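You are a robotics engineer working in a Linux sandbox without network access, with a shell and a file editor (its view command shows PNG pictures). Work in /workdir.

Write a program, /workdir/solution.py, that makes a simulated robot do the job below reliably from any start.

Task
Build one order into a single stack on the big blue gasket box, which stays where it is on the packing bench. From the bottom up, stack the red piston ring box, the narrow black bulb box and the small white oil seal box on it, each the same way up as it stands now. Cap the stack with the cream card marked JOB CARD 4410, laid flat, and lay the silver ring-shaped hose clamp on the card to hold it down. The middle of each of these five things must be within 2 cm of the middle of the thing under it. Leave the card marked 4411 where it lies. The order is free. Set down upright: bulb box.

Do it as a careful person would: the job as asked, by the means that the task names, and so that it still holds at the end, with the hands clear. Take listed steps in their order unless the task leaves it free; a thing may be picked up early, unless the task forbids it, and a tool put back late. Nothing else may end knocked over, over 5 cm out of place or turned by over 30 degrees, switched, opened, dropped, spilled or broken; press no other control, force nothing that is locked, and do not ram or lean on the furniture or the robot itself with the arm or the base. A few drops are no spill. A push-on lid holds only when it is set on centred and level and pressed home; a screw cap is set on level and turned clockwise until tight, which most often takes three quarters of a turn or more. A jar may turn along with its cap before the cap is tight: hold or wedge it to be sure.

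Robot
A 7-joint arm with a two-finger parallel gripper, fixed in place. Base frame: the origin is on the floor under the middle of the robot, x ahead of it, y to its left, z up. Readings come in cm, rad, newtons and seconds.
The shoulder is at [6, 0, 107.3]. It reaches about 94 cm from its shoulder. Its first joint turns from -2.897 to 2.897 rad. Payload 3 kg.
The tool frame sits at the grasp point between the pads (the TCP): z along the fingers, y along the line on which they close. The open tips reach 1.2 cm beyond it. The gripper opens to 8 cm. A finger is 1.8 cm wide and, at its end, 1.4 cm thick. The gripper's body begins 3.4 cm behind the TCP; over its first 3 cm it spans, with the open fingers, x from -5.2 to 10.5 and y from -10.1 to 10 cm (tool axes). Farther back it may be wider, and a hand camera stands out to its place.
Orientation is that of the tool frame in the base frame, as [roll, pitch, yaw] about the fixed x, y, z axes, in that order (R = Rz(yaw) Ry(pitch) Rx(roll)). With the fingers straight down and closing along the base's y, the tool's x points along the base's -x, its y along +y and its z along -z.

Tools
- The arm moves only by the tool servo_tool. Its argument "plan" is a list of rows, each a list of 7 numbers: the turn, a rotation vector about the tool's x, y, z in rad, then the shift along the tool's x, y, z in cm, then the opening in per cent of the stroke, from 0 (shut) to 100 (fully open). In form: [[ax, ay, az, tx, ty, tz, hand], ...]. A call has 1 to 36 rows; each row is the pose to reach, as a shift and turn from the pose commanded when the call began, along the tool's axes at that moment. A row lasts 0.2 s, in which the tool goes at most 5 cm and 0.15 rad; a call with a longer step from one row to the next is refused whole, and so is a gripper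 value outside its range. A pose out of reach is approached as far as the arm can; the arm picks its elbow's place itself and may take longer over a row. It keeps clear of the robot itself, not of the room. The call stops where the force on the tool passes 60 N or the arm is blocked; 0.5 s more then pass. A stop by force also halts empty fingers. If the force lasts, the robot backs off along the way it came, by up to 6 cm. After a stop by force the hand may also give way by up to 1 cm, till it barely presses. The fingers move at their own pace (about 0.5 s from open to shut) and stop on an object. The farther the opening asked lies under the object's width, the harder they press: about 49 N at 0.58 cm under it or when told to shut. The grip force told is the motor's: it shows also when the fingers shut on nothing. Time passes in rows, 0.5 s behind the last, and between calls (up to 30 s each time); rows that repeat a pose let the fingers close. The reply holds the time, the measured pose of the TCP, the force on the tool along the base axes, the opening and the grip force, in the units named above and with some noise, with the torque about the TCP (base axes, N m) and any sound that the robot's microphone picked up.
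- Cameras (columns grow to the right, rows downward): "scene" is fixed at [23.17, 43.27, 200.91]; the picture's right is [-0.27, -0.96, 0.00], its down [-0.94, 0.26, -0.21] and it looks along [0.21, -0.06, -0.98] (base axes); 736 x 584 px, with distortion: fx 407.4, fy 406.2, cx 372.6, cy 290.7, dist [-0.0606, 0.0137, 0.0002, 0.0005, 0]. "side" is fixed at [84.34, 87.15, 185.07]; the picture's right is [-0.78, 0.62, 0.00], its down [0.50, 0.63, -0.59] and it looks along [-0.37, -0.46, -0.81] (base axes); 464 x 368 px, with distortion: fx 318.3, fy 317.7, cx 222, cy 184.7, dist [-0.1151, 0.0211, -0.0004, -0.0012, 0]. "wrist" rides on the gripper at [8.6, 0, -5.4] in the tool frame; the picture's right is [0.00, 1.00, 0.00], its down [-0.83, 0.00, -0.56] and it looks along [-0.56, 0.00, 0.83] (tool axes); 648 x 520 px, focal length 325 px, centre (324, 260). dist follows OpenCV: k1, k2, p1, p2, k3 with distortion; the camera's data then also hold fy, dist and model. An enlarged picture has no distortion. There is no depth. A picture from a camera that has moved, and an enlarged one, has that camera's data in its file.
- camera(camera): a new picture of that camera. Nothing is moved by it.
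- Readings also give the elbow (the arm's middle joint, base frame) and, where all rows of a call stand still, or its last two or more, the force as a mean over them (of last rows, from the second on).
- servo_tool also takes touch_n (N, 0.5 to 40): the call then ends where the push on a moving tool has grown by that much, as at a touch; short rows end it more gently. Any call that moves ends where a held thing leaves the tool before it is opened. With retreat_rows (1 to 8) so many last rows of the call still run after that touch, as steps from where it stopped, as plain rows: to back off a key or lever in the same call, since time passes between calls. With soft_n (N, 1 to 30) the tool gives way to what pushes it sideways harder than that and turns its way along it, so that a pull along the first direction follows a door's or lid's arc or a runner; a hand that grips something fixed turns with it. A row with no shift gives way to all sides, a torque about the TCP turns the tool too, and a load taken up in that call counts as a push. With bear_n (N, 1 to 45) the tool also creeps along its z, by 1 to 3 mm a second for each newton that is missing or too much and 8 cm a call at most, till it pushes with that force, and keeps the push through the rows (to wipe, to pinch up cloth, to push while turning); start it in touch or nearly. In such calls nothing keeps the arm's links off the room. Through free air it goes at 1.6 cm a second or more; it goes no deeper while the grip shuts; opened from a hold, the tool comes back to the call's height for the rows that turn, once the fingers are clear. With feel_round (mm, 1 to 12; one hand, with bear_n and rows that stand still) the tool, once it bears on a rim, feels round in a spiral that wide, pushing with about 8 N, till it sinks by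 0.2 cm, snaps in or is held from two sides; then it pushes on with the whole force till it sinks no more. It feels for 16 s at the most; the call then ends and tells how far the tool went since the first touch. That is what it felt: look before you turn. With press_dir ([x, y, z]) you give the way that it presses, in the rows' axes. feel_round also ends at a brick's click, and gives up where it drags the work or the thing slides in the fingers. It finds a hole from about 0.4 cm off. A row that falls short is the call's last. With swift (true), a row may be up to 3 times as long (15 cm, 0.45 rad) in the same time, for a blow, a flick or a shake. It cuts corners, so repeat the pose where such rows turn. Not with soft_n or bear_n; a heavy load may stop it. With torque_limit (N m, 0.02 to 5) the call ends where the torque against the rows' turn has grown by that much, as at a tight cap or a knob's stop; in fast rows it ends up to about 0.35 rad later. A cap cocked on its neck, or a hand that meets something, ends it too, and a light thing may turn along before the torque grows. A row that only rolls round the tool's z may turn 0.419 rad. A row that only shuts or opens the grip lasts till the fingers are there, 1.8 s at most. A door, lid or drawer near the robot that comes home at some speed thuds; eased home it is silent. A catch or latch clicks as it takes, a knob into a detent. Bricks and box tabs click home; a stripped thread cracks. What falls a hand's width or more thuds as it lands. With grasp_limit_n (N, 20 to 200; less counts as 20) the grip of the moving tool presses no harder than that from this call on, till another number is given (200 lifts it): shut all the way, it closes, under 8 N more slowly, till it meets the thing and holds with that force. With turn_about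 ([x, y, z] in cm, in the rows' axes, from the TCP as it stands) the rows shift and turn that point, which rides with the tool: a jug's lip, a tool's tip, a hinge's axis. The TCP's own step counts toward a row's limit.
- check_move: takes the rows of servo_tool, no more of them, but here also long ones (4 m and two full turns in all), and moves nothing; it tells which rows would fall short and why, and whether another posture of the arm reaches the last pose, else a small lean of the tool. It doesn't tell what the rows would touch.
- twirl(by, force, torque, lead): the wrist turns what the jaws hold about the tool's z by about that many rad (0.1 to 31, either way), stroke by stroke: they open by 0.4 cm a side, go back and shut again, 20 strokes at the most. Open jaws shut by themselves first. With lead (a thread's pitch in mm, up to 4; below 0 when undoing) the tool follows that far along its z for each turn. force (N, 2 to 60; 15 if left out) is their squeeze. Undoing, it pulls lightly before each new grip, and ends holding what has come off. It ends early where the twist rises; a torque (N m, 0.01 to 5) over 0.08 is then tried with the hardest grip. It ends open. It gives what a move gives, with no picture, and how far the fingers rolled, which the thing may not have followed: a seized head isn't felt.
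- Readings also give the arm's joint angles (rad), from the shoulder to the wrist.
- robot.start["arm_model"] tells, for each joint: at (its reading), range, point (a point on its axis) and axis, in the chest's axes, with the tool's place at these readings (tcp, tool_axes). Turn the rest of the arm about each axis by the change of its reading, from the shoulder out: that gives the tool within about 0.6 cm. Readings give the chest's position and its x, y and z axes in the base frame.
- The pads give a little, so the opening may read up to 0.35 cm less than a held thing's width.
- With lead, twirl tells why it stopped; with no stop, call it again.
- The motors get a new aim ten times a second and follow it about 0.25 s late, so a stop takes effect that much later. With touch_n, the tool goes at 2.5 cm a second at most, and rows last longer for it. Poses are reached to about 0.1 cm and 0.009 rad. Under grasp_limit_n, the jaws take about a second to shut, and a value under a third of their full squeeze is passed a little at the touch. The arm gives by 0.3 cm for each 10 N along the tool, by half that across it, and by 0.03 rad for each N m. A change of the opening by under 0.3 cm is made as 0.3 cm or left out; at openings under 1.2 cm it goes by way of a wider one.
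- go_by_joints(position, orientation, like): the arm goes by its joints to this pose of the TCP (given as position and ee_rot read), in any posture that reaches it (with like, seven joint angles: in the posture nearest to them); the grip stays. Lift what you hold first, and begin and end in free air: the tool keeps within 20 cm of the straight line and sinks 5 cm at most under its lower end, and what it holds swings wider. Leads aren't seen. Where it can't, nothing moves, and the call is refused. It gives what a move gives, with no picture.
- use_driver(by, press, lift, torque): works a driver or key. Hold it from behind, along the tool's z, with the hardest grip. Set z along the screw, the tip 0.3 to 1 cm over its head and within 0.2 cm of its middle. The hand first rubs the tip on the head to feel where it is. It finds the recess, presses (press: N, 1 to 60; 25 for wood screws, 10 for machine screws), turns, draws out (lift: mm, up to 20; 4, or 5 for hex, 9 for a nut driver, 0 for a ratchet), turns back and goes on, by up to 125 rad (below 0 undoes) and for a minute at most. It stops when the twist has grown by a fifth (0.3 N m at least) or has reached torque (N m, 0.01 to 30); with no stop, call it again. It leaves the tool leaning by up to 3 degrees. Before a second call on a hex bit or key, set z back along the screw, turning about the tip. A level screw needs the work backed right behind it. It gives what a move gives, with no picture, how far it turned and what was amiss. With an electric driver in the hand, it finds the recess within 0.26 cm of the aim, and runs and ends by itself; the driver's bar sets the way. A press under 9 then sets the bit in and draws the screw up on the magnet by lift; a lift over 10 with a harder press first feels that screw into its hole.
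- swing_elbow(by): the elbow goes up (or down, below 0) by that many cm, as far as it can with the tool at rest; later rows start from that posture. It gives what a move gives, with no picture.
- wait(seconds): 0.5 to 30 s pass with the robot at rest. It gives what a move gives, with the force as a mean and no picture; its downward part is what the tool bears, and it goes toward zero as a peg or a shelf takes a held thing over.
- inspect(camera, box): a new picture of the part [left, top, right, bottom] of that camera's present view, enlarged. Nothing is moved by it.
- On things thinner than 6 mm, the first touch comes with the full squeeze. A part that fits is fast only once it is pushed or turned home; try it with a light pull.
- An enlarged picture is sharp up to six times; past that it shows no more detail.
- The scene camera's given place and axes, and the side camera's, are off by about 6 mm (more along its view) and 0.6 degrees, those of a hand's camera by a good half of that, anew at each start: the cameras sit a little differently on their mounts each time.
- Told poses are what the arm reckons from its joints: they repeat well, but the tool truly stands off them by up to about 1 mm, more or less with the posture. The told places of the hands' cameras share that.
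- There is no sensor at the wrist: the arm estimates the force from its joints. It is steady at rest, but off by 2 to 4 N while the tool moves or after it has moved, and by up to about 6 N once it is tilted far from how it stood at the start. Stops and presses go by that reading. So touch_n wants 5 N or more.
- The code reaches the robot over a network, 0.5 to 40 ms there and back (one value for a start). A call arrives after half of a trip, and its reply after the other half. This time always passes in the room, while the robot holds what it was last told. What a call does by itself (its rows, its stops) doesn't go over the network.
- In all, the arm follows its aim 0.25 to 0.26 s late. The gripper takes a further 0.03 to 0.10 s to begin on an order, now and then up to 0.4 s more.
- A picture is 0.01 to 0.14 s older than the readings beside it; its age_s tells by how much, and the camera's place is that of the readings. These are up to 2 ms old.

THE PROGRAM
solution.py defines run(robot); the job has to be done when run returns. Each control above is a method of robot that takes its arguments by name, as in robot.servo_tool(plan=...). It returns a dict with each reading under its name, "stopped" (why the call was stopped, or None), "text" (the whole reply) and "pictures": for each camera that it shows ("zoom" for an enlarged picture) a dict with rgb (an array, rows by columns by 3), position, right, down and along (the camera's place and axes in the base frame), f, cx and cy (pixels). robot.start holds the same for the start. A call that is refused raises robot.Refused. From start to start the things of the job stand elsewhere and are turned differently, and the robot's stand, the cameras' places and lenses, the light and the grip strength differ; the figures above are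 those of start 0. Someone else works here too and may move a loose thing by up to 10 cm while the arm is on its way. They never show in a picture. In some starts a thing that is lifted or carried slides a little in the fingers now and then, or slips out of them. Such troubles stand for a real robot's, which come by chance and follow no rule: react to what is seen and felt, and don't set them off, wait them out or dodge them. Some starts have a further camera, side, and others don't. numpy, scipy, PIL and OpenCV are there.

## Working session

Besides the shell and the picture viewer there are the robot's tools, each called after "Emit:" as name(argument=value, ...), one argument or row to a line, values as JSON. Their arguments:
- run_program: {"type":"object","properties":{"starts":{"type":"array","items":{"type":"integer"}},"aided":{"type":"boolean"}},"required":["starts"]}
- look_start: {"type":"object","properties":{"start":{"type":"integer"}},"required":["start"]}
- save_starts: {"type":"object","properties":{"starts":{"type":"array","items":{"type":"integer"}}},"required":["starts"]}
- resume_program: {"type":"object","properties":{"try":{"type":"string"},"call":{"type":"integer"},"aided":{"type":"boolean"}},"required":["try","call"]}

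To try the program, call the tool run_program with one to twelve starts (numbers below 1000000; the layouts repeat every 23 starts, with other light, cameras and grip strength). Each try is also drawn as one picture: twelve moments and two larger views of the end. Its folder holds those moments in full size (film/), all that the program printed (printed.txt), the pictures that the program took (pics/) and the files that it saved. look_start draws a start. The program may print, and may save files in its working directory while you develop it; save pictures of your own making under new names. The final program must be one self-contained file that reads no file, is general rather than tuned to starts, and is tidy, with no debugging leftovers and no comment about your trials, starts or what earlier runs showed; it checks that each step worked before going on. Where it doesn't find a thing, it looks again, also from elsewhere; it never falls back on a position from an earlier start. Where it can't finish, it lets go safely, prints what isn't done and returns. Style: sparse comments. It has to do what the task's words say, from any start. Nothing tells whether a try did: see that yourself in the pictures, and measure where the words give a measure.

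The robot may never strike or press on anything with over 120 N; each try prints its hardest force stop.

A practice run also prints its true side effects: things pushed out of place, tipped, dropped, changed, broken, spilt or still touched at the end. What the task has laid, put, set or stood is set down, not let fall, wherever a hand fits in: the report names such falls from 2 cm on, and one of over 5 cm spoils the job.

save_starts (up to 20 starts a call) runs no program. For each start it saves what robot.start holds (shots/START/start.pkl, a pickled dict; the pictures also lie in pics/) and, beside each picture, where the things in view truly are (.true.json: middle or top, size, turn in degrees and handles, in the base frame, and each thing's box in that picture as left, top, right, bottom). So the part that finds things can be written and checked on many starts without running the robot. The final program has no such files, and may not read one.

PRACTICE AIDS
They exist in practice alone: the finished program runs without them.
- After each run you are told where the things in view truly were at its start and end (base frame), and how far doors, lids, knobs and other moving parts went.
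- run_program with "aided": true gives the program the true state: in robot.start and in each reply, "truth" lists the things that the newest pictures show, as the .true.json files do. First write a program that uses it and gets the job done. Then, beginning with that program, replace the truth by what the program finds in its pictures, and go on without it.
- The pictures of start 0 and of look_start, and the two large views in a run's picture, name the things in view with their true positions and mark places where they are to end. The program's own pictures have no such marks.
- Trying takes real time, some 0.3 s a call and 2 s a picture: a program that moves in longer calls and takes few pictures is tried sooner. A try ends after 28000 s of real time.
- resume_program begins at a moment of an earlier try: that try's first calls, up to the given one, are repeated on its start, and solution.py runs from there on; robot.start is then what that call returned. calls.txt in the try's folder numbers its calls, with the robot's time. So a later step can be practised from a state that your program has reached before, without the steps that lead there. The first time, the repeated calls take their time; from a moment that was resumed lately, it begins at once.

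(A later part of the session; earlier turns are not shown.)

```bash
cd /workdir && cat src/04_finders.py src/05_scene.py
```

```text
# ---------------------------------------------------------------- finding things

PALE = (SEAL, CARD, OTHER_CARD)
EDGES = [(k, (k + 1) % 3, (k + 2) % 3, a, b) for k in range(3) for a in (-1, 1) for b in (-1, 1)]


def likeness(name, colour):
    """From 0 to 1: how well log colours, relative to the wood's, suit that thing."""
    red, green, blue = np.moveaxis(colour, -1, 0)
    if name == BLUE:
        return ramp(blue - red, 0.3, 0.7)
    if name == RED:
        return ramp(red - green, 0.05, 0.4)
    if name == BULB:
        return (ramp(1.3 * (blue - red) - 0.8 * green, 0.2, 0.7) * ramp(blue - red, 0.8, 0.55)
                * ramp(red - green, 0.3, 0.15))
    return ramp(np.minimum(green, red + 0.15), 0.08, 0.33) * ramp(red - green, 0.15, 0.03)


def outline(view, poses, size, top_only, count):
    """Points on boxes' edges, their pixels, outward normals, and the edges' lengths where they bound it."""
    half, local = np.asarray(size) / 2, np.zeros((12, count, 3))
    eye = np.einsum("nji,nj->ni", poses[:, :3, :3], view.eye - poses[:, :3, 3])
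    bounds = np.zeros((len(poses), 12), bool)
    for e, (k, i, j, a, b) in enumerate(EDGES):
        local[e][:, k], local[e][:, i], local[e][:, j] = np.linspace(-0.85, 0.85, count), a, b
        bounds[:, e] = local[e][:, 2].min() == 1 if top_only else (a * eye[:, i] > half[i]) != (b * eye[:, j] > half[j])
    used = bounds.any(0)
    local = local[used]
    points = carry_points(poses, local.reshape(-1, 3) * half).reshape(len(poses), -1, count, 3)
    pixels = view.project(points)
    along = pixels[:, :, -1:] - pixels[:, :, :1]
    normal = unit(along[..., ::-1] * [1, -1])
    centre = view.project(poses[:, :3, 3] + poses[:, :3, 2] * half[2] * top_only)
    normal *= np.sign(((pixels[:, :, :1] - centre[:, None, None]) * normal).sum(-1, keepdims=True))
    scale = view.focal[0] / np.linalg.norm(points - view.eye, axis=-1, keepdims=True)
    return local, points, pixels, normal * scale, bounds[:, used] * np.linalg.norm(along[:, :, 0], axis=-1)


def contrast(view, image, poses, size, top_only, reach, others=(), count=4):
    """How much more alike the inside of each pose's outline is than the outside, and the share in view."""
    _, points, pixels, normal, length = outline(view, poses, size, top_only, count)
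    step = view.pixels(pixels - reach * normal, image) - view.pixels(pixels + reach * normal, image)
    for box in others:
        step[box.hides(view.eye, points + 0.05 * UP)] = np.nan
    weight = length * np.isfinite(step).mean(-1)
    edges, total = mean(step, -1), weight.sum(-1) + 1e-9
    average = (edges * weight).sum(-1) / total
    worst = np.where(weight > 0.1 * length.sum(-1, keepdims=True), edges, 1).min(-1)
    return 0.6 * average + 0.4 * np.minimum(worst, average), total / (length.sum(-1) + 1e-9)


def snap(view, box, top_only, window, others):
    """Where the box's edges really are: points in its frame, pixels, normals and weights."""
    local, points, pixels, normal, length = (x if k == 0 else x[0] for k, x in enumerate(
        outline(view, box.T[None], box.size, top_only, 12)))
    offsets = np.linspace(-window - 0.2, window + 0.2, int(window / 0.025) + 9)
    profile = view.pixels(pixels[:, :, None] + offsets[:, None] * normal[:, :, None])
    for other in others:
        profile[other.hides(view.eye, points + 0.05 * UP)] = np.nan
    seen = np.isfinite(profile).all((-1, -2)) & (length[:, None] > 3)
    profile = np.where(seen[..., None, None], profile, np.nan)
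    profile -= 0.6 * profile.mean(-1, keepdims=True) * (not top_only)
    change = unit(mean(profile[:, :, :3] - profile[:, :, -3:], (1, 2)))
    level = np.einsum("ektc,ec->ekt", np.nan_to_num(profile), change)
    step = (level[..., :-4] - level[..., 4:]) * (1 - 0.4 * (offsets[2:-2] / offsets[-1]) ** 2)
    where = offsets[2] + peak(step) * (offsets[1] - offsets[0])
    target = pixels + where[..., None] * normal
    weight = ramp(step.max(-1), 0.02, 0.12) * np.sqrt(length[:, None] / length.max())
    normal = np.broadcast_to(normal / (normal ** 2).sum(-1, keepdims=True), target.shape)
    return local[seen], target[seen], normal[seen], weight[seen]


def refine(views, box, top_only, others=(), resize=False):
    """Fits a level box to its edges in the views."""
    def shaped(x):
        size = box.size * (1 + np.r_[x[3:], 0] if resize else 1)
        return Box(flat([*(box.middle[:2] + x[:2]), box.foot + size[2] / 2], box.yaw + x[2]), size)

    def misses(x):
        fit = shaped(x)
        return np.concatenate([x[:3] * 0.03, np.repeat(x[3:], 20) * 2] + [
            ((view.project(carry_points(fit.T, local * fit.size / 2)) - target) * normal).sum(-1) * weight
            for view, (local, target, normal, weight) in found])

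    x, rims = np.zeros(5 if resize else 3), {top_only, False}
    for window in (0.45, 0.3, 0.2):
        found = [(view, snap(view, shaped(x), top, window, others)) for view in views for top in rims]
        x = least_squares(misses, x, loss="cauchy", f_scale=window / 3, x_scale="jac").x
    return shaped(x)


def search_box(view, name, size, spots, others=(), count=1):
    """The likeliest boxes (score, box) of that kind and size that stand on any of these spots."""
    image, top_only = likeness(name, view.image - view.wood).astype(np.float32), name in PALE
    if len(spots) > 100:
        inner = grid((-0.3, 0, 0.3), (-0.3, 0, 0.3), (0,)) * min(size[:2]) + [0, 0, size[2]]
        filled = np.nan_to_num(image)
        for box in others:
            if box.foot > spots[:, 2].min() + size[2] - 0.5:
                cv2.fillConvexPoly(filled, view.hull(carry_points(box.T, box.frame_points(30))), 0.5)
        spots = spots[view.at(spots + inner[4], cv2.dilate(filled, np.ones((9, 9)))) > 0.25]
        spots = spots[mean(view.at(spots[:, None] + inner, filled), 1) > 0.2]
    spots = spots + UP * size[2] / 2
    if len(spots) > 1200:
        spots = spots[np.linspace(0, len(spots) - 1, 1200).astype(int)]
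    if not len(spots):
        return []
    period = np.pi / 2 if abs(size[0] / size[1] - 1) < 0.08 else np.pi
    turn = 1.6 / max(size[:2])
    yaws = np.linspace(0, period, int(period / min(turn, 0.2)) + 1, endpoint=False)
    poses = flat(spots[:, None], yaws).reshape(-1, 4, 4)

    def rate(poses, reach, others=(), count=4):
        score, share = contrast(view, image, poses, size, top_only, reach, others, count)
        return score * ramp(share, 0.25, 0.75)

    scores, found = rate(poses, 0.7, others if len(spots) < 100 else ()), []
    for _ in range(count + 1):
        best = poses[scores.argmax()]
        scores[np.linalg.norm(poses[:, :2, 3] - best[:2, 3], axis=1) < 0.6 * min(size[:2])] = -9
        for step, reach in ((0.4, 0.5), (0.15, 0.3)):
            moves = grid(*[np.arange(-2, 3) * step] * 3)
            near = best @ flat(moves * [1, 1, 0], moves[:, 2] * turn)
            rates = rate(near, reach, others, 6) + 0.3 * rate(near, reach / 2, others, 6)
            best = near[rates.argmax()]
        found.append((rates.max() / 1.3, Box(best, size)))
    return sorted(found, key=lambda item: -item[0])[:count]


def rim(view, centres, radius, dark, angles):
    """How far a ring of that radius stands out round each centre, as a light line or a dark band."""
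    radii = radius + np.array([[-1], [0], [1]]) * (0.8 if dark else 0.33)
    levels = view.at(centres[:, None, None] + heading(angles)[:, None] * radii, np.ascontiguousarray(view.image[..., 2]))
    ridge = np.tanh((levels[..., 1] - (levels[..., 0] + levels[..., 2]) / 2) / 0.12)
    return -ridge if dark else ridge


def search_ring(view, spots, others, dark):
    """The likeliest hose clamp (score, box) on these spots; the box's x points to the screw."""
    size = np.array(SIZES[CLAMP])
    radius, height = size[0] / 2 - 0.05, size[2] / 2 if dark else size[2]
    spots = spots + UP * height
    spots = spots[np.isfinite(view.at(spots)[:, 0])]
    for box in others:
        clear = ~box.hides(view.eye, spots, 1.0) & (box.distance(spots) > 1.2)
        spots = spots[clear | (box.top < spots[:, 2] - height + 0.3)]
    if not len(spots):
        return []
    angles = np.linspace(0, 2 * np.pi, 36, endpoint=False)
    spots = spots[np.argsort(-np.nansum(rim(view, spots, radius, dark, angles[::3]), 1))[:60]]
    spots = (spots[:, None] + grid(*[np.arange(-0.2, 0.21, 0.067)] * 2, (0,))).reshape(-1, 3)
    ridges = rim(view, spots, radius, dark, angles)
    scores = mean(ridges, 1) * ramp(np.isfinite(ridges).mean(1), 0.4, 0.8)
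    centre = spots[scores.argmax()]
    band = view.at(centre + heading(angles)[:, None] * (radius + np.array([[0.4], [0.55], [1.0], [1.15]])))[..., 2]
    bulge = np.tanh(np.nan_to_num(band @ [1, 1, -1, -1]) * (-2 if dark else 2))
    bulge = sum(np.roll(bulge, k) for k in range(-2, 3))
    return [(scores.max(), Box(flat(centre + UP * (size[2] / 2 - height), angles[bulge.argmax()]), size))]


def ends_in_nought(view, card):
    """Above 0 where the card's heading ends in a glyph that is hollow, and below where it is a stroke."""
    x, y = np.arange(-0.49, 0.49, 0.004), np.arange(0.2, 0.47, 0.01)
    face = grid(y, x, (0,))[:, [1, 0, 2]].reshape(len(y), len(x), 3) * card.size
    bands = [view.at(carry_points(card.T, face * [way, way, 1])).mean(-1) for way in (1, -1)]
    if not np.isfinite(bands).all():
        return np.nan
    ink = max((np.percentile(band, 85) - band for band in bands), key=lambda ink: np.maximum(ink, 0).sum())
    rows = np.convolve(ink.mean(1), np.ones(9), "same")
    line = ink[max(rows.argmax() - 2, 0):rows.argmax() + 3].mean(0)
    profile = ink[max(rows.argmax() - 7, 0):rows.argmax() + 8].mean(0)
    end = np.nonzero(profile[:-6] > 0.45 * np.percentile(profile, 80))[0].max()
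    return (min(line[end - 4:end].max(), line[end - 14:end - 9].max()) - line[end - 8:end - 5].mean()) / line.max()


def fit_edge(views, bench):
    """Corrects the bench's front edge from views that look down past it."""
    depths, points = np.arange(-4.5, 4.5, 0.1), []
    for view in views:
        sides = bench.side(view.eye) + np.arange(-30, 30, 1.0)
        level = mean(warmth(view.at(bench.at(depths[:, None], sides[:, None, None] + [-0.3, 0, 0.3], -0.4))), -1, np.nan)
        steps = level[:, 4:] - level[:, :-4]
        seen = np.isfinite(steps).mean(1) > 0.6
        points += list(bench.at(depths[2] + 0.1 * peak(np.nan_to_num(steps[seen])), sides[seen]))
    if len(points) < 30:
        raise Setback("the bench's edge isn't seen")
    points, x = np.array(points), [bench.facing, bench.edge]
    for scale in (1.0, 0.3, 0.1):
        x = least_squares(lambda x: points @ heading(x[0]) - x[1], x, loss="cauchy", f_scale=scale).x
    bench.facing, bench.edge = x


def fit_carton(views, bench):
    """The open carton, by its light rim."""
    size = np.array(SIZES[CARTON])
    t = np.linspace(-0.48, 0.48, 12)[:, None]
    across = np.repeat([[-1, 0, 0], [1, 0, 0], [0, -1, 0], [0, 1, 0]], len(t), 0)
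    local = (across / 2 + np.tile(t, (4, 1)) * across[:, [1, 0, 2]] + UP / 2) * size - 0.2 * across
    local = local[:, None] + across[:, None] * np.array([[-0.55], [0], [0.55]])
    images = [np.ascontiguousarray(view.image[..., 1]) for view in views]

    def rate(x):
        poses = flat(bench.at(x[:, 0], x[:, 1], size[2] / 2 + x[:, 3]), bench.facing + x[:, 2])
        points = carry_points(poses, local.reshape(-1, 3))
        levels = np.array([view.at(points, image) for view, image in zip(views, images)]).reshape(len(views), len(x), -1, 3)
        return np.nansum(np.tanh((levels[..., 1] - np.maximum(levels[..., 0], levels[..., 2])) / 0.1).clip(0), (0, 2))

    middle = np.mean([bench.side(view.eye) for view in views])
    trials = grid(np.arange(30, 48, 0.35), middle + np.arange(-35, 35, 1.5), (-0.04, 0, 0.04), (0,))
    best = trials[rate(trials).argmax()]
    for steps in ((0.2, 0.3, 0.015, 0.3), (0.15, 0.3, 0.01, 0.2), (0.08, 0.1, 0.005, 0.1)):
        trials = best + grid(np.arange(-2, 3), np.arange(-8, 9), np.arange(-2, 3), np.arange(-2, 3)) * steps
        best = trials[rate(trials).argmax()]
    return Box(flat(bench.at(best[0], best[1], size[2] / 2 + best[3]), bench.facing + best[2]), size)


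def fit_clutter(views, bench, known):
    """Low boxes round whatever else covers the front part of the bench."""
    cell = 0.5
    middle = np.mean([bench.side(view.eye) for view in views])
    depths, sides = np.arange(1, 34, cell), middle + np.arange(-80, 80, cell)
    spots, greyness = bench.at(depths[:, None], sides), []
    for view in views:
        grey = warmth(view.wood - view.at(spots))
        for box in known:
            grey[box.hides(view.eye, spots, 0.8) | (box.inset(spots) > -0.8)] = np.nan
        greyness.append(grey)
    covered = (mean(np.clip(greyness, 0, 0.25), 0) > 0.13).astype(np.uint8)
    covered = cv2.morphologyEx(covered, cv2.MORPH_OPEN, np.ones((7, 7)))
    return [Box(flat(bench.at(depths[r] + (h - 1) * cell / 2, sides[c] + (w - 1) * cell / 2, 2), bench.facing),
                (h * cell, w * cell, 4)) for c, r, w, h, _ in cv2.connectedComponentsWithStats(covered)[2][1:]]
# ---------------------------------------------------------------- what is known

class Scene:
    """The bench and the things on it, as last seen."""

    def __init__(self, arm, bench):
        self.arm, self.bench, self.mount = arm, bench, np.eye(4)
        self.boxes, self.clutter, self.wood = {}, [], None

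    def others(self, name=None):
        return [box for other, box in self.boxes.items() if other != name]

    def room_for_arm(self):
        """The bench, and its back part, where fixtures stand."""
        return [self.bench.block(0, 0), self.bench.block(36, 20)]

    def obstacles(self, name=None):
        return self.room_for_arm() + self.others(name) + self.clutter

    def view(self, held=None):
        view = View(self.arm.picture("wrist"), self.arm.pose, self.arm.width, self.mount)
        if held is not None:
            view.cover(carry_points(held.T, held.frame_points(9) * (1 + 1.5 / held.size)))
        self.balance(view)
        return view

    def balance(self, view):
        """Takes the wood's colour in this picture as the reference for all others."""
        spots = self.bench.at(np.arange(1.5, 27)[:, None], self.bench.side(view.eye) + np.arange(-50.0, 50))
        colours = view.at(spots)
        bare = np.isfinite(colours[..., 0])
        for box in self.others():
            bare &= ~box.hides(view.eye, spots, 1.5) & (box.inset(spots) < -1.5)
        if bare.sum() > 25:
            self.wood = np.median(colours[bare], 0)
        view.wood = mean(view.image, (0, 1)) if self.wood is None else self.wood

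    def spots(self, name, size, around, radius, level=None):
        """Where near that point the thing could stand: on the bench or on another thing."""
        steps = np.arange(-radius, radius + 0.01, 0.25 if name == CLAMP else 0.6)
        points = grid(steps + around[0], steps + around[1], (self.bench.z,))
        depth = self.bench.depth(points)
        points, others = points[(depth > -1) & (depth < 42)], self.others(name)
        if level is not None:
            return points + UP * (level - self.bench.z)
        spots = np.concatenate([points] + [points[box.inset(points) > 0] + UP * (box.top - self.bench.z)
                                           for box in others if 1 < box.top - self.bench.z and box.size[2] < 10])
        for box in others:
            beside = (box.top > spots[:, 2] + (0.01 if name in PALE else 0.3)) & (box.foot < spots[:, 2] + size[2] - 0.3)
            spots = spots[~beside | (box.inset(spots) < 1 - min(size[:2]) / 2)]
        return spots

    def rate(self, name, box, views):
        """How well the views bear the box out, and how much of it each shows."""
        marks = np.array([[contrast(view, likeness(name, view.image - view.wood).astype(np.float32), box.T[None],
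                                    box.size, name in PALE, reach, self.others(name), 8)
                           for reach in (0.3, 0.9)] for view in views])[..., 0]
        scores, shares = marks[:, :, 0].mean(1), marks[:, 0, 1]
        weights = ramp(shares, 0.3, 0.9)
        return scores @ weights / max(weights.sum(), 0.6), shares

    def best(self, name, views, size, spots, read=False):
        """The thing as the views show it on one of these spots, or None."""
        others = self.others(name)
        if name == CLAMP:
            pale = np.zeros(len(spots), bool)
            for box in (self.boxes[other] for other in PALE if other in self.boxes):
                pale |= (box.inset(spots) > 0) & (abs(spots[:, 2] - box.top) < 0.3)
            found = [item for view in views for item in search_ring(view, spots[~pale], others, dark=False)
                     + search_ring(view, spots[pale], others, dark=True)]
            score, box = max(found, key=lambda item: item[0], default=(0, None))
            return box if score > 0.7 else None
        rated = []
        for _, box in [item for view in views for item in search_box(view, name, size, spots, others, 2 + read)]:
            score, shares = self.rate(name, box, views)
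            if score > (0.45 if name in PALE else 0.25):
                showing = [view for view, share in zip(views, shares) if share > 0.3]
                box = refine(showing, box, name in PALE, others, resize=len(showing) > 2)
                if read and name in (CARD, OTHER_CARD):
                    nought = mean(np.array([ends_in_nought(view, box) for view in showing]), default=0.2)
                    if nought < 0.15 if name == CARD else nought > 0.25:
                        continue
                rated.append((score, box))
        return max(rated, key=lambda item: item[0], default=(0, None))[1]

    def find(self, name, views, around, radius):
        """Searches for a thing; returns whether it was found."""
        size = self.boxes[name].size if name in self.boxes else SIZES[name]
        box = self.best(name, views, size, self.spots(name, size, around, radius), read=True)
        if box is not None:
            self.boxes[name] = box
        return box is not None

    def confirm(self, name, view):
        """Measures a thing anew; returns whether it is seen about where it was."""
        old = self.boxes[name]
        box = self.best(name, [view], old.size, self.spots(name, old.size, old.middle, 1.8, old.foot))
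        if box is not None:
            self.boxes[name] = box
        return box is not None

    def track(self, name, view):
        return self.confirm(name, view) or self.find(name, [view], self.boxes[name].middle, 14)

    def shown(self, name, view):
        """The share of the thing's top rim that the view should show."""
        box = self.boxes[name]
        points = box.frame_points()
        points = carry_points(box.T, points[points[:, 2] > 0]) + 0.05 * UP
        hidden = np.any([other.hides(view.eye, points) | (other.inset(points) > 0) & (other.foot > box.top - 0.3)
                         for other in self.others(name)], 0)
        return np.mean(np.isfinite(view.at(points)[:, 0]) & ~hidden)

    def refresh(self, view, but=None):
        for name in list(self.boxes):
            if name not in (but, CARTON) and self.shown(name, view) > 0.85:
                self.track(name, view)

    def measure(self, views):
        """Calibrates on the first views, and finds all that they show."""
        self.mount = calibrate(views, self.bench)
        fit_edge([view for view in views if self.bench.depth(view.eye) > -4], self.bench)
        self.boxes[CARTON] = fit_carton(views, self.bench)
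        middle = np.mean([view.eye for view in views], 0)
        for name in (BLUE, RED, CARD, OTHER_CARD, SEAL, BULB, CLAMP):
            for view in views:
                self.balance(view)
            self.find(name, views, middle, 80)
        self.clutter = fit_clutter(views, self.bench, self.others())

    def offset(self, name):
        """How far the thing is from the middle of what it belongs on."""
        box, under = self.boxes.get(name), self.boxes.get(STACK[STACK.index(name) - 1])
        if box is None or under is None or abs(box.foot - under.top) > 0.7:
            return np.inf
        return np.linalg.norm((box.middle - under.middle)[:2])
```

```bash
cd /workdir && cat src/06_plans.py src/07_job.py
```

```text
# ---------------------------------------------------------------- planning
# A plan is a list of options (cost, poses, details) for Kinematics.choose.

OVERHANG_DEPTH = 2.0    # how far inside the edge a thing's middle stays when it is slid out
TURN_RADIUS = 6.5       # of the curves along which things are pushed
TILT = 0.85             # of the piston ring box as it is set down on its far edge
STEEP = 1.13            # of the fingers as the box slides off them
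LEANS = (0, 0.2, 0.4, 0.55, 0.7, -0.2, -0.4, -0.55)


def backed(T, by):
    return shifted(T, -by * T[:3, 2])


def lifted(T, z, shoulder):
    """The pose at that height, drawn in as far as the arm's reach asks for."""
    wrist = backed(T, 21)[:3, 3] - shoulder
    rise, radius = z - T[2, 3], np.hypot(*wrist[:2])
    allowed = np.sqrt(max(np.linalg.norm(wrist), 70) ** 2 - (wrist[2] + rise) ** 2)
    return shifted(T, UP * rise - heading(azimuth(wrist)) * max(0, radius - allowed))


def load_room(poses, box, boxes):
    """Clearance of a box whose frame takes these poses."""
    return room(carry_points(poses, box.frame_points()), 0, boxes)


def grips_from_above(scene, name):
    """Options: hover and grip; details: the opening and the width expected."""
    box, options = scene.boxes[name], []
    obstacles = [other for other in scene.obstacles(name) if other.top > box.foot + 0.3]
    floor = [scene.bench.block(-30, box.foot - scene.bench.z)]
    if name == CLAMP:
        ways = [(box.yaw + turn + k * np.pi, box.size[0], abs(turn)) for k in (0, 1) for turn in (0, -0.3, 0.3, -0.55, 0.55)]
    else:
        ways = [(box.yaw + k * np.pi / 2, box.size[1 - k % 2], 0) for k in range(4)]
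    for (side, width, cost), lean, spare in itertools.product(ways, LEANS, (2.4, 1.2)):
        opening = min(STROKE, width + spare)
        if opening < width + 0.5 or (spare < 2 and opening == STROKE):
            continue
        T = pose([*box.middle[:2], box.top - 2.1 + 1.5 * abs(lean)], fingers_down(side, lean))
        T = shifted(T, UP * max(0, (0.15 if name == CLAMP else 0.45) - hand_room(T, opening, floor)))
        hover = backed(T, (box.top + 4.5 - T[2, 3]) / np.cos(lean))
        clear = min(hand_room(route([hover, T, shifted(T, 5 * UP)], 1.5, 1), opening, obstacles).min(), 2)
        if clear > 0.3:
            options.append((cost + 1.2 * abs(lean) + 0.8 * (2 - clear) + 0.4 * (spare < 2), [hover, T], (opening, width)))
    return options


def grips_by_faces(scene, name, box, towards):
    """Options: view, approach and grip of a thing that overhangs; details: the opening and the width."""
    opening, options = 3.2 if name == CARD else 6.6, []
    obstacles = [other for other in scene.obstacles(name) if other.distance(box.middle) < 30]
    shifts = grid(np.arange(2.6, 7, 0.15), np.arange(-5.4, 5.5, 0.45) if name == CARD else (0,))
    for toward, side in itertools.product(towards, (1, -1)):
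        places = box.middle + 0.15 * UP - shifts @ [heading(toward), heading(toward + np.pi / 2)]
        poses = pose(places, fingers_level(toward, side))
        bite = box.inset(carry_points(poses, np.array([[-0.5, 0, 0.6], [0.5, 0, 0.6]]))).min(1)
        if name == CARD:
            beside = (np.abs(shifts) - [TIP, 0.9]).max(1) - SIZES[SEAL][0] / 2
            costs = np.where((bite > 0.4) & (beside > -0.2), ramp(bite, 1.2, 0.4) + 2 * ramp(beside, 0.9, 0), np.inf)
        else:
            costs = np.where((bite > 0.8) & (bite < 1.4), 3 * abs(bite - 1.2), np.inf) + 4 * wrap(toward - box.yaw, np.pi / 2) ** 2
        poses, costs = poses[np.isfinite(costs)], costs[np.isfinite(costs)]
        clear = np.minimum(hand_room(poses, opening, obstacles), hand_room(poses, box.size[2] + 0.5, obstacles))
        if (clear > 0.25).any():
            costs = np.where(clear > 0.25, costs + ramp(clear, 0.45, 0.25) / 2, np.inf)
            T = poses[costs.argmin()]
            path = [shifted(backed(T, 5), 6 * UP), backed(T, 5), T]
            if hand_room(route(path, 2, 1), opening, obstacles + [box]).min() > 0.25:
                options.append((costs.min(), path, (opening, box.size[2])))
    return options


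def way_to_edge(bench, box, angles):
    """A box's poses as it is pushed over the edge along a curve, a straight and a curve, or None.

    The angles are those of its rear side against the bench's facing: at first, on the straight, and at last.
    """
    first, last = (np.linspace(a, b, int(abs(b - a) * TURN_RADIUS + 1.99)) for a, b in zip(angles, angles[1:]))
    turns = np.r_[first, last]
    between, lengths = (turns[1:] + turns[:-1]) / 2, np.abs(np.diff(turns)) * TURN_RADIUS
    lengths[len(first) - 1] = (bench.depth(box.middle) - OVERHANG_DEPTH - lengths @ np.cos(between)) / np.cos(angles[1])
    if lengths.min() < 0:
        return None
    shifts = np.cumsum([np.zeros(3), *(heading(bench.facing + between) * lengths[:, None])], 0)
    return flat(box.middle - shifts, box.yaw + turns - turns[0])


def slides(scene, name, rear):
    """Options: the grip that would follow a push on the side with that azimuth; details: the thing's way."""
    bench, box, options = scene.bench, scene.boxes[name], []
    obstacles, first = scene.others(name) + scene.clutter, wrap(rear - bench.facing)
    least = min(0.7, load_room(box.T, box, obstacles) - 0.15)
    for straight, last in itertools.product((first, 0, -0.3, 0.3, -0.6, 0.6, -0.9, 0.9), (first, 0, -0.25, 0.25, -0.5, 0.5)):
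        way = way_to_edge(bench, box, (first, straight, last)) if abs(straight) < 1 else None
        clear = [-1] if way is None else load_room(route(way, 1.0, 0.1), box, obstacles)
        if min(clear) > least:
            turning = (abs(straight - first) + abs(last - straight)) * (1.5 if name == CARD else 0.3)
            options.append((turning + 0.8 * ramp(clear[len(clear) // 3:], 2.5, 0.3).max(), way, bench.facing + last))
    return [(cost + more, poses, way) for cost, way, last in sorted(options, key=lambda option: option[0])[:20]
            for more, poses, _ in grips_by_faces(scene, name, Box(way[-1], box.size),
                                                 bench.facing + np.array([-0.3, 0, 0.3]) if name == CARD else [last])]


def along_with(scene, name, way, T, opening):
    """The poses (hover, way, hover) of a hand that goes with the thing from pose T, and their cost."""
    box = scene.boxes[name]
    hand_way = way @ np.linalg.inv(box.T) @ T
    path = [shifted(T, UP * (box.top + 5.2 - T[2, 3])), *hand_way, shifted(hand_way[-1], 5 * UP)]
    obstacles = [other for other in scene.obstacles(name) if other.top > box.foot + 0.03]
    clear = min(hand_room(route(path, 3, 0.3), opening, obstacles).min(), 2)
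    return path, 0.6 * (2 - clear) if clear > 0.3 else np.inf


def pushes(scene, name, way, rear):
    """Options for pushing on the side with that azimuth; details: the opening, and the force downward."""
    box, options = scene.boxes[name], []
    half = np.abs(heading(rear) @ box.T[:3, :3]) @ box.size / 2
    sink, opening, force = (box.size[2], 3.0, 12) if name == CARD else (1.5, 6.0, 0)
    for camera, lean in itertools.product((1, -1), (0.08, 0.2, 0.3, 0.42, 0.55)):
        R = fingers_down(rear + (camera < 0) * np.pi, camera * lean)
        corner = box.middle + heading(rear) * (half + sink * np.tan(lean)) + UP * (box.size[2] / 2 - sink)
        path, cost = along_with(scene, name, way, pose(corner - R @ [-0.9 * camera, 0, TIP], R), opening)
        path[:1] = [shifted(T, 0.6 * heading(rear)) for T in path[:2]]
        others = [other for other in scene.others(name) + scene.clutter if other.top > box.foot + 0.03]
        if np.isfinite(cost) and hand_room(np.array(path[:2]), opening, others).min() > 0.2:
            options.append((cost + 2 * lean, path, (opening, force)))
    return options


def drags(scene, name, way):
    """Options for drawing the thing along by its top, which may slip; details as for pushes."""
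    box, options = scene.boxes[name], []
    for side, lean in itertools.product(box.yaw + np.arange(16) * np.pi / 8, (0, 0.2, 0.4, 0.55, -0.2, -0.4)):
        R = fingers_down(side, lean)
        T = pose(box.middle + UP * box.size[2] / 2 - R @ [-0.8 * np.sign(lean), 0, TIP], R)
        path, cost = along_with(scene, name, way, T, 3.5)
        if np.isfinite(cost):
            options.append((cost + 1.2 * abs(lean), path, (3.5, 8)))
    return options


def crossing(scene, name, hold, width, start, end, shoulder):
    """The lowest free way for a held thing from one hand pose to above another, or None."""
    box, obstacles = scene.boxes[name], scene.obstacles(name)
    for z in max(start[2, 3] + 2.5, end[2, 3] + 2.5) + np.arange(0, 22, 2):
        up = shifted(start, UP * min(z - start[2, 3], 4))
        way = [up, lifted(start, z, shoulder), lifted(end, z, shoulder), shifted(end, 2.5 * UP)]
        poses = route(way[1:], 2.5, 0.2)
        if min(hand_room(poses, width, obstacles).min(), load_room(poses @ hold, box, obstacles).min()) > 1.5:
            return way
    return None


def tilted_landing(box, hold, spot, toward, top):
    """Hand poses that rest the box on its far edge, let its near edge down on the lower finger, and leave."""
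    ahead = np.linalg.inv(hold)[:3, 2]
    yaw = toward - np.round(azimuth(ahead) / (np.pi / 2)) * np.pi / 2
    length = abs(flat(np.zeros(3), yaw)[:3, :3].T @ heading(toward)) @ box.size
    pivot = np.array([*spot[:2], top]) + heading(toward) * length / 2
    level = flat([*spot[:2], top + box.size[2] / 2], yaw) @ np.linalg.inv(hold)
    touch, steep = (pose(pivot, spin(heading(toward + np.pi / 2) * dip)) @ pose(-pivot) @ level for dip in (TILT, STEEP))
    lower_pad = steep[:3, :3] @ [0, -np.sign(steep[2, 1]) * STROKE / 2, -0.3]
    near_edge = pivot - heading(toward) * length * 0.975 + UP * (0.35 + FINGER * np.cos(STEEP) + 1.5 * np.sin(STEEP))
    low = pose(near_edge - lower_pad, steep[:3, :3])
    away = shifted(low, -heading(toward) * 2.2)
    return [touch, low, away, backed(away, 6)]
# ---------------------------------------------------------------- the job

CENTRED = 1.3           # a thing farther than this from the middle of its support is put right
GRIP_FORCES = {RED: 38, CARD: 24, CLAMP: 24}
PINCH_FORCE = 1.8


class Job:
    def __init__(self, robot):
        self.arm, self.kinematics = Arm(robot), Kinematics(robot.start)
        self.shoulder = self.kinematics.shoulder
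        bench = rough_bench(View(robot.start["pictures"]["scene"]), self.shoulder, self.shoulder[2] - 19)
        self.scene, self.bench = Scene(self.arm, bench), bench
        self.held, self.hold, self.held_width = None, None, 0.0

    # -- getting about

    def choose(self, options, from_here=False):
        boxes = self.scene.room_for_arm() + self.scene.others(self.held)
        if from_here:
            options = [(cost, [self.arm.pose, *poses], details) for cost, poses, details in options]
            return [(cost, poses[1:], details, q) for cost, poses, details, q
                    in self.kinematics.choose(options, boxes, start=self.arm.joints)]
        return self.kinematics.choose(options, boxes, near=self.arm.joints)

    def aloft(self, T):
        """The pose above, from which the arm may swing freely."""
        return lifted(T, max(T[2, 3], self.bench.z + 28 + 9 * abs(T[2, 1])), self.shoulder)

    def rise(self):
        here = self.arm.pose
        if self.aloft(here)[2, 3] > here[2, 3] + 1:
            self.arm.move(shifted(here, UP * min(5, self.aloft(here)[2, 3] - here[2, 3])), self.aloft(here))

    def approach(self, options, what):
        """Takes the best option that the arm can follow, and goes to its first pose."""
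        obstacles = self.scene.obstacles(self.held)
        options = [(cost, [self.aloft(poses[0]), *poses], details) for cost, poses, details in options]
        self.rise()
        for _, poses, details, posture in self.choose(options)[:6]:
            if hand_room(route(poses[:2], 3, 1), STROKE, obstacles).min() < 0.5:
                continue
            if self.arm.swing(poses[0], posture) and self.arm.can_follow(*poses[1:]):
                return poses[1:], details
        raise Setback(f"no way to {what}")

    def go(self, *poses, **options):
        stopped = self.arm.move(*poses, **options)
        if stopped or not self.arm.is_at(poses[-1], 0.8):
            raise Setback(f"a move was cut short ({stopped or 'out of reach'})")

    def feel(self, T, step):
        """Goes toward T until it touches something; returns whether it did."""
        before = None
        while self.arm.move(T, step=step, touch_n=6):
            here = self.arm.pose[:3, 3]
            if np.linalg.norm(T[:3, 3] - here) < 1.1 or (before is not None and np.linalg.norm(here - before) < 0.4):
                return True
            before = here
        return False

    # -- looking

    def look_from(self, eyes):
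        """A view from the best of the options (cost, camera's place, tool's axes)."""
        self.approach([(cost, [pose(eye - R @ CAMERA, R)], None) for cost, eye, R in eyes], "a lookout")
        self.arm.rest()
        return self.scene.view()

    def look_at(self, point, height=38):
        outward, eyes = azimuth(point - self.shoulder), []
        for back, turn, lean in itertools.product((0, 5, 10, 16), np.arange(8) * np.pi / 4, (0.25, 0.5, 0.75)):
            eye = np.array([*point[:2], max(self.bench.z + height, point[2] + 26)]) - heading(outward) * back
            R = fingers_down(outward + turn, lean)
            ray = (point - eye) @ R
            slant = np.arctan2(-ray[0], ray[2])
            if 0.05 < slant < 0.65 and abs(ray[1]) < 0.4 * ray[2]:
                eyes.append((0.08 * back + abs(slant - 0.35), eye, R))
        return self.look_from(eyes)

    def sweep(self, stations):
        """Views from over the bench's front: (side, height, camera's side of the hand, lean) each."""
        middle = self.bench.side(self.shoulder)
        return [self.look_from([(0.05 * back, self.bench.at(8 - back, middle + side, height),
                                 fingers_down(self.bench.facing + turn, lean)) for back in range(0, 20, 3)])
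                for side, height, turn, lean in stations]

    def survey(self):
        self.arm.opening = 0.4
        self.arm.move(shifted(self.arm.pose, 2 * UP))
        self.scene.measure(self.sweep([(0, 36, np.pi, 0), (-12, 36, -np.pi / 2, 0.2), (16, 36, np.pi / 2, 0.2),
                                       (36, 42, 0, 0.68), (0, 42, 0, 0.68), (-36, 42, 0, 0.68)]))

    def locate(self, name):
        """Looks where the thing was last seen, then over the whole bench."""
        scene = self.scene
        if name in scene.boxes:
            view = self.look_at(scene.boxes[name].middle)
            found = scene.track(name, view)
            scene.refresh(view, but=name)
            if found:
                return
        for side in (0, 22, -22, 42, -42):
            view, = self.sweep([(side, 44, 0, 0.75)])
            scene.refresh(view, but=name)
            if scene.find(name, [view], view.eye, 45):
                return
        raise Setback(f"the {name} isn't found")

    def last_look(self, name):
        """Makes sure that the thing is still where it was; returns by how much it seems shifted."""
        old = self.scene.boxes[name]
        if not self.scene.confirm(name, self.scene.view()):
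            raise Setback(f"the {name} is no longer where it was")
        new = self.scene.boxes[name]
        if np.linalg.norm(new.middle - old.middle) > 0.8 or name != CLAMP and abs(wrap(new.yaw - old.yaw, np.pi / 2)) > 0.12:
            raise Setback(f"the {name} has been moved")
        self.scene.boxes[name] = old
        return new.middle - old.middle

    # -- handling

    def shove(self, name, options):
        """Moves a thing with the fingertips, by the best of the pushes or drags."""
        (hover, start, *way, _), (self.arm.opening, force) = self.approach(options, f"slide the {name}")
        self.go(hover)
        self.last_look(name)
        self.go(shifted(start, 1.2 * UP), step=1.0, touch_n=10)
        touched = self.feel(shifted(start, -0.8 * UP) if force else start, 0.2)
        if touched != bool(force) or abs(self.arm.pose[2, 3] - start[2, 3]) > 0.6:
            raise Setback(f"the fingers don't come down as they should at the {name}")
        if force:
            lowered = [shifted(T, UP * (self.arm.pose[2, 3] - T[2, 3])) for T in way]
            stopped = self.arm.move(*[self.arm.pose] * 4, *lowered, step=0.15, turn=0.03,
                                    bear_n=force, press_dir=(-UP @ start[:3, :3]).tolist())
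        else:
            stopped = self.arm.move(*way, step=0.5, turn=0.05, touch_n=25)
        self.arm.move(shifted(self.arm.pose, 5 * UP), step=1.0)
        box = self.scene.boxes[name]
        self.scene.boxes[name] = Box(way[-1] @ np.linalg.inv(way[0]) @ box.T, box.size)
        if stopped:
            raise Setback(f"the {name} stuck on its way ({stopped})")
        self.locate(name)

    def ways_out(self, name):
        """Options for moving a thing toward the edge: pushed all the way, or else drawn a little."""
        scene, options = self.scene, []
        for rear in scene.boxes[name].yaw + np.arange(4) * np.pi / 2:
            if np.cos(rear - self.bench.facing) > -0.2:
                for cost, _, way, _ in self.choose(slides(scene, name, rear))[:4]:
                    options += [(cost + more, *rest) for more, *rest in pushes(scene, name, way, rear)]
                    options += [(cost + more + 4, *rest) for more, *rest in drags(scene, name, route(way, 1, 1)[:6])]
        return options

    def centre(self, name, under):
        """Pushes a flat box along one of its axes toward the middle of what it lies on."""
        box = self.scene.boxes[name]
        rears = box.yaw + np.arange(4) * np.pi / 2
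        offsets = heading(rears) @ (box.middle - under.middle)
        self.shove(name, [(cost - 2 * offset, *rest) for rear, offset in zip(rears, offsets) if offset > 0.5
                          for cost, *rest in pushes(self.scene, name, np.array([box.T, shifted(box.T, -offset * heading(rear))]), rear)])

    def take(self, name, options):
        poses, (self.arm.opening, width) = self.approach(options, f"take the {name}")
        self.go(poses[0])
        across = poses[0][:3, 1]
        poses = shifted(np.array(poses), across * (across @ self.last_look(name)) / 2)
        self.go(poses[-2], step=1.5)
        if self.feel(poses[-1], 0.5):
            raise Setback(f"the fingers met something at the {name}")
        if name in (BULB, SEAL):
            self.arm.pinch(width, PINCH_FORCE)
        else:
            self.arm.jaws(0, rows=7, grasp_limit_n=GRIP_FORCES[name])
        self.held, self.held_width = name, width
        self.hold = np.linalg.inv(self.arm.pose) @ self.scene.boxes[name].T
        self.hold[1, 3] = 0
        self.check_hold()

    def check_hold(self):
        if self.held == CARD:
            holding = 0.015 < self.arm.width < 0.4
        else:
            holding = abs(self.arm.width - self.held_width + 0.1) < 0.55 and self.arm.squeeze > 0.8
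        if not holding:
            raise Setback(f"the {self.held} isn't in the hand")

    def carry(self, landings):
        """Brings the held thing above the first pose of the best landing (cost, poses); returns its poses."""
        scene, name, here, options = self.scene, self.held, self.arm.pose, []
        for cost, poses in landings:
            way = crossing(scene, name, self.hold, self.arm.width, here, poses[0], self.shoulder)
            if way:
                turn = np.linalg.norm(gap(here, poses[0])[1])
                options.append((cost + 0.25 * turn + 0.03 * (way[1][2, 3] - poses[0][2, 3]), way + poses, len(way)))
        for _, poses, count, _ in self.choose(options, from_here=True)[:6]:
            if self.arm.can_follow(*poses):
                self.go(poses[0], step=1.0)
                self.check_hold()
                self.go(*poses[1:count], step=2.5, turn=0.1)
                self.check_hold()
                return poses[count:]
        raise Setback(f"no way to carry the {name}")

    def let_go(self, opening, box):
        self.arm.jaws(opening, rows=5)
        self.scene.boxes[self.held], self.held = box, None

    def set_down(self, spot, level, wanted_yaw=None):
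        """Sets down a thing that is held from above."""
        box, landings = self.scene.boxes[self.held], []
        obstacles = [other for other in self.scene.obstacles(self.held) if other.top > level + 0.3]
        opening = min(STROKE, self.held_width + 2.4)
        for yaw in (box.yaw if wanted_yaw is None else wanted_yaw) + np.arange(16) * np.pi / 8:
            T = flat([*spot[:2], level + box.size[2] / 2], yaw) @ np.linalg.inv(self.hold)
            poses = [T, backed(T, 6)]
            clear = hand_room(np.array(poses), opening, obstacles).min()
            if clear > 0.5:
                askew = 0 if wanted_yaw is None else 3 * abs(wrap(yaw - wanted_yaw, np.pi / 2))
                landings.append((askew + ramp(clear, 3, 0), poses))
        T, _ = self.carry(landings)
        self.feel(T, 0.15)
        self.check_hold()
        self.let_go(opening, Box(T @ self.hold, box.size))
        self.go(backed(self.arm.pose, 6), step=1.0)

    def tilt_down(self, under):
        """Sets down the box that is held by its faces."""
        box, landings = self.scene.boxes[self.held], []
        for toward in self.bench.facing + np.arange(-1.2, 1.3, 0.15):
            poses = tilted_landing(box, self.hold, under.middle, toward, under.top)
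            clear = hand_room(np.array(poses), STROKE, [x for x in self.scene.obstacles(self.held) if x is not under]).min()
            if clear > 0.8 and hand_room(np.array(poses[1:]), STROKE, [under]).min() > 0.2:
                landings.append((ramp(clear, 3, 0), poses))
        poses = self.carry(landings)
        if not self.feel(shifted(poses[0], -0.8 * UP), 0.15):
            raise Setback(f"nothing is felt under the {self.held}")
        self.check_hold()
        lying = Box(flat([*under.middle[:2], under.top + box.size[2] / 2], azimuth((poses[0] @ self.hold)[:3, 0])), box.size)
        self.let_go(STROKE, lying)
        self.go(*poses[1:3], step=0.3, turn=0.03)
        self.go(poses[3])

    def card_landings(self, under, hold):
        """Options for laying the card: the lower finger has to stay beside the box under it."""
        obstacles, landings = self.scene.obstacles(CARD), []
        for toward, back in itertools.product(self.bench.facing + np.arange(-1.3, 1.35, 0.1), (0, 0.3, 0.6, 0.9)):
            card = flat([*under.middle[:2], under.top + 0.25], toward - azimuth(np.linalg.inv(hold)[:3, 2]))
            T = shifted(card @ np.linalg.inv(hold), -heading(toward) * back)
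            clear = min(hand_room(T, 0.1, obstacles), hand_room(np.array([T, backed(T, 5)]), 2.4, obstacles).min())
            if clear > 0.35:
                landings.append((1.5 * back + 2 * ramp(clear, 0.8, 0.35), [T, backed(T, 5)]))
        return landings

    def lay_card(self, under):
        T, away = self.carry(self.card_landings(under, self.hold))
        self.feel(T, 0.25)
        self.let_go(2.4, Box(shifted(T @ self.hold, -0.22 * UP), self.scene.boxes[CARD].size))
        self.go(away, step=0.7)

    def card_approach(self, spot, level):
        """The direction from which the level hand comes to that place most easily."""
        options = [(0, [pose([*(spot - heading(toward) * 5.5)[:2], level], fingers_level(toward, side))], toward)
                   for toward in self.bench.facing + np.arange(-1.2, 0.1, 0.15) for side in (1, -1)]
        found = self.choose(options[:24])
        return found[0][2] if found else None

    def by_faces(self, name):
        towards = self.bench.facing + np.arange(-0.7, 0.71, 0.1)
        for _ in range(12):
            options = grips_by_faces(self.scene, name, self.scene.boxes[name], towards)
            if any(cost < 3.5 for cost, *_ in self.choose(options)):
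                return self.take(name, options)
            self.shove(name, self.ways_out(name))
        raise Setback(f"the {name} doesn't come over the edge")

    def park(self, name):
        """Moves a thing out of the card's way."""
        scene, bench = self.scene, self.bench
        self.locate(name)
        spots = grid(np.arange(6, 24, 2), bench.side(scene.boxes[CARD].middle) + np.arange(-40, -14, 2))
        spots = bench.at(spots[:, 0], spots[:, 1], 0.3)
        clear = np.min([box.distance(spots) for box in scene.others(name) + scene.clutter], 0)
        spot = spots[np.argmax(np.minimum(clear, 10) - 0.05 * np.linalg.norm(spots - self.shoulder, axis=1))]
        self.take(name, grips_from_above(scene, name))
        self.set_down(spot, bench.z)

    def stack(self, name):
        scene, support = self.scene, STACK[STACK.index(name) - 1]
        self.locate(name)
        if name == RED and np.isfinite(scene.offset(RED)):
            return self.centre(RED, scene.boxes[BLUE])
        if name == CARD and self.in_the_way(CLAMP):
            self.park(CLAMP)
            self.locate(name)
        if name in (RED, CARD):
            self.by_faces(name)
        else:
            self.take(name, grips_from_above(scene, name))
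        under = scene.boxes[support]
        if name == RED:
            self.tilt_down(under)
        elif name == CARD:
            self.lay_card(under)
        else:
            self.set_down(under.middle, under.top, self.card_approach(under.middle, under.top + 3) if name == SEAL else None)
        self.locate(name)

    def in_the_way(self, name):
        """Whether the thing lies where the card, or the fingers behind it, would pass."""
        card, bench = self.scene.boxes[CARD], self.bench
        way = shifted(card.T, np.arange(OVERHANG_DEPTH - bench.depth(card.middle), 3)[:, None] * bench.inward)
        return name in self.scene.boxes and load_room(way, card, [self.scene.boxes[name]]).min(initial=9) < 1.2

    def recover(self):
        if self.held:
            self.let_go(STROKE, self.scene.boxes[self.held])
        self.arm.move(backed(self.arm.pose, 4), step=1.0)

    def undone(self):
        return [name for name in STACK[1:] if self.scene.offset(name) > CENTRED]

    def work(self):
        self.survey()
        for _ in range(7):
            if not self.undone():
                break
            try:
                self.stack(self.undone()[0])
            except Setback as setback:
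                print(f"Trying again: {setback}.")
                self.recover()
        self.rise()
        print("Not done:", self.undone())


def run(robot):
    Job(robot).work()
```

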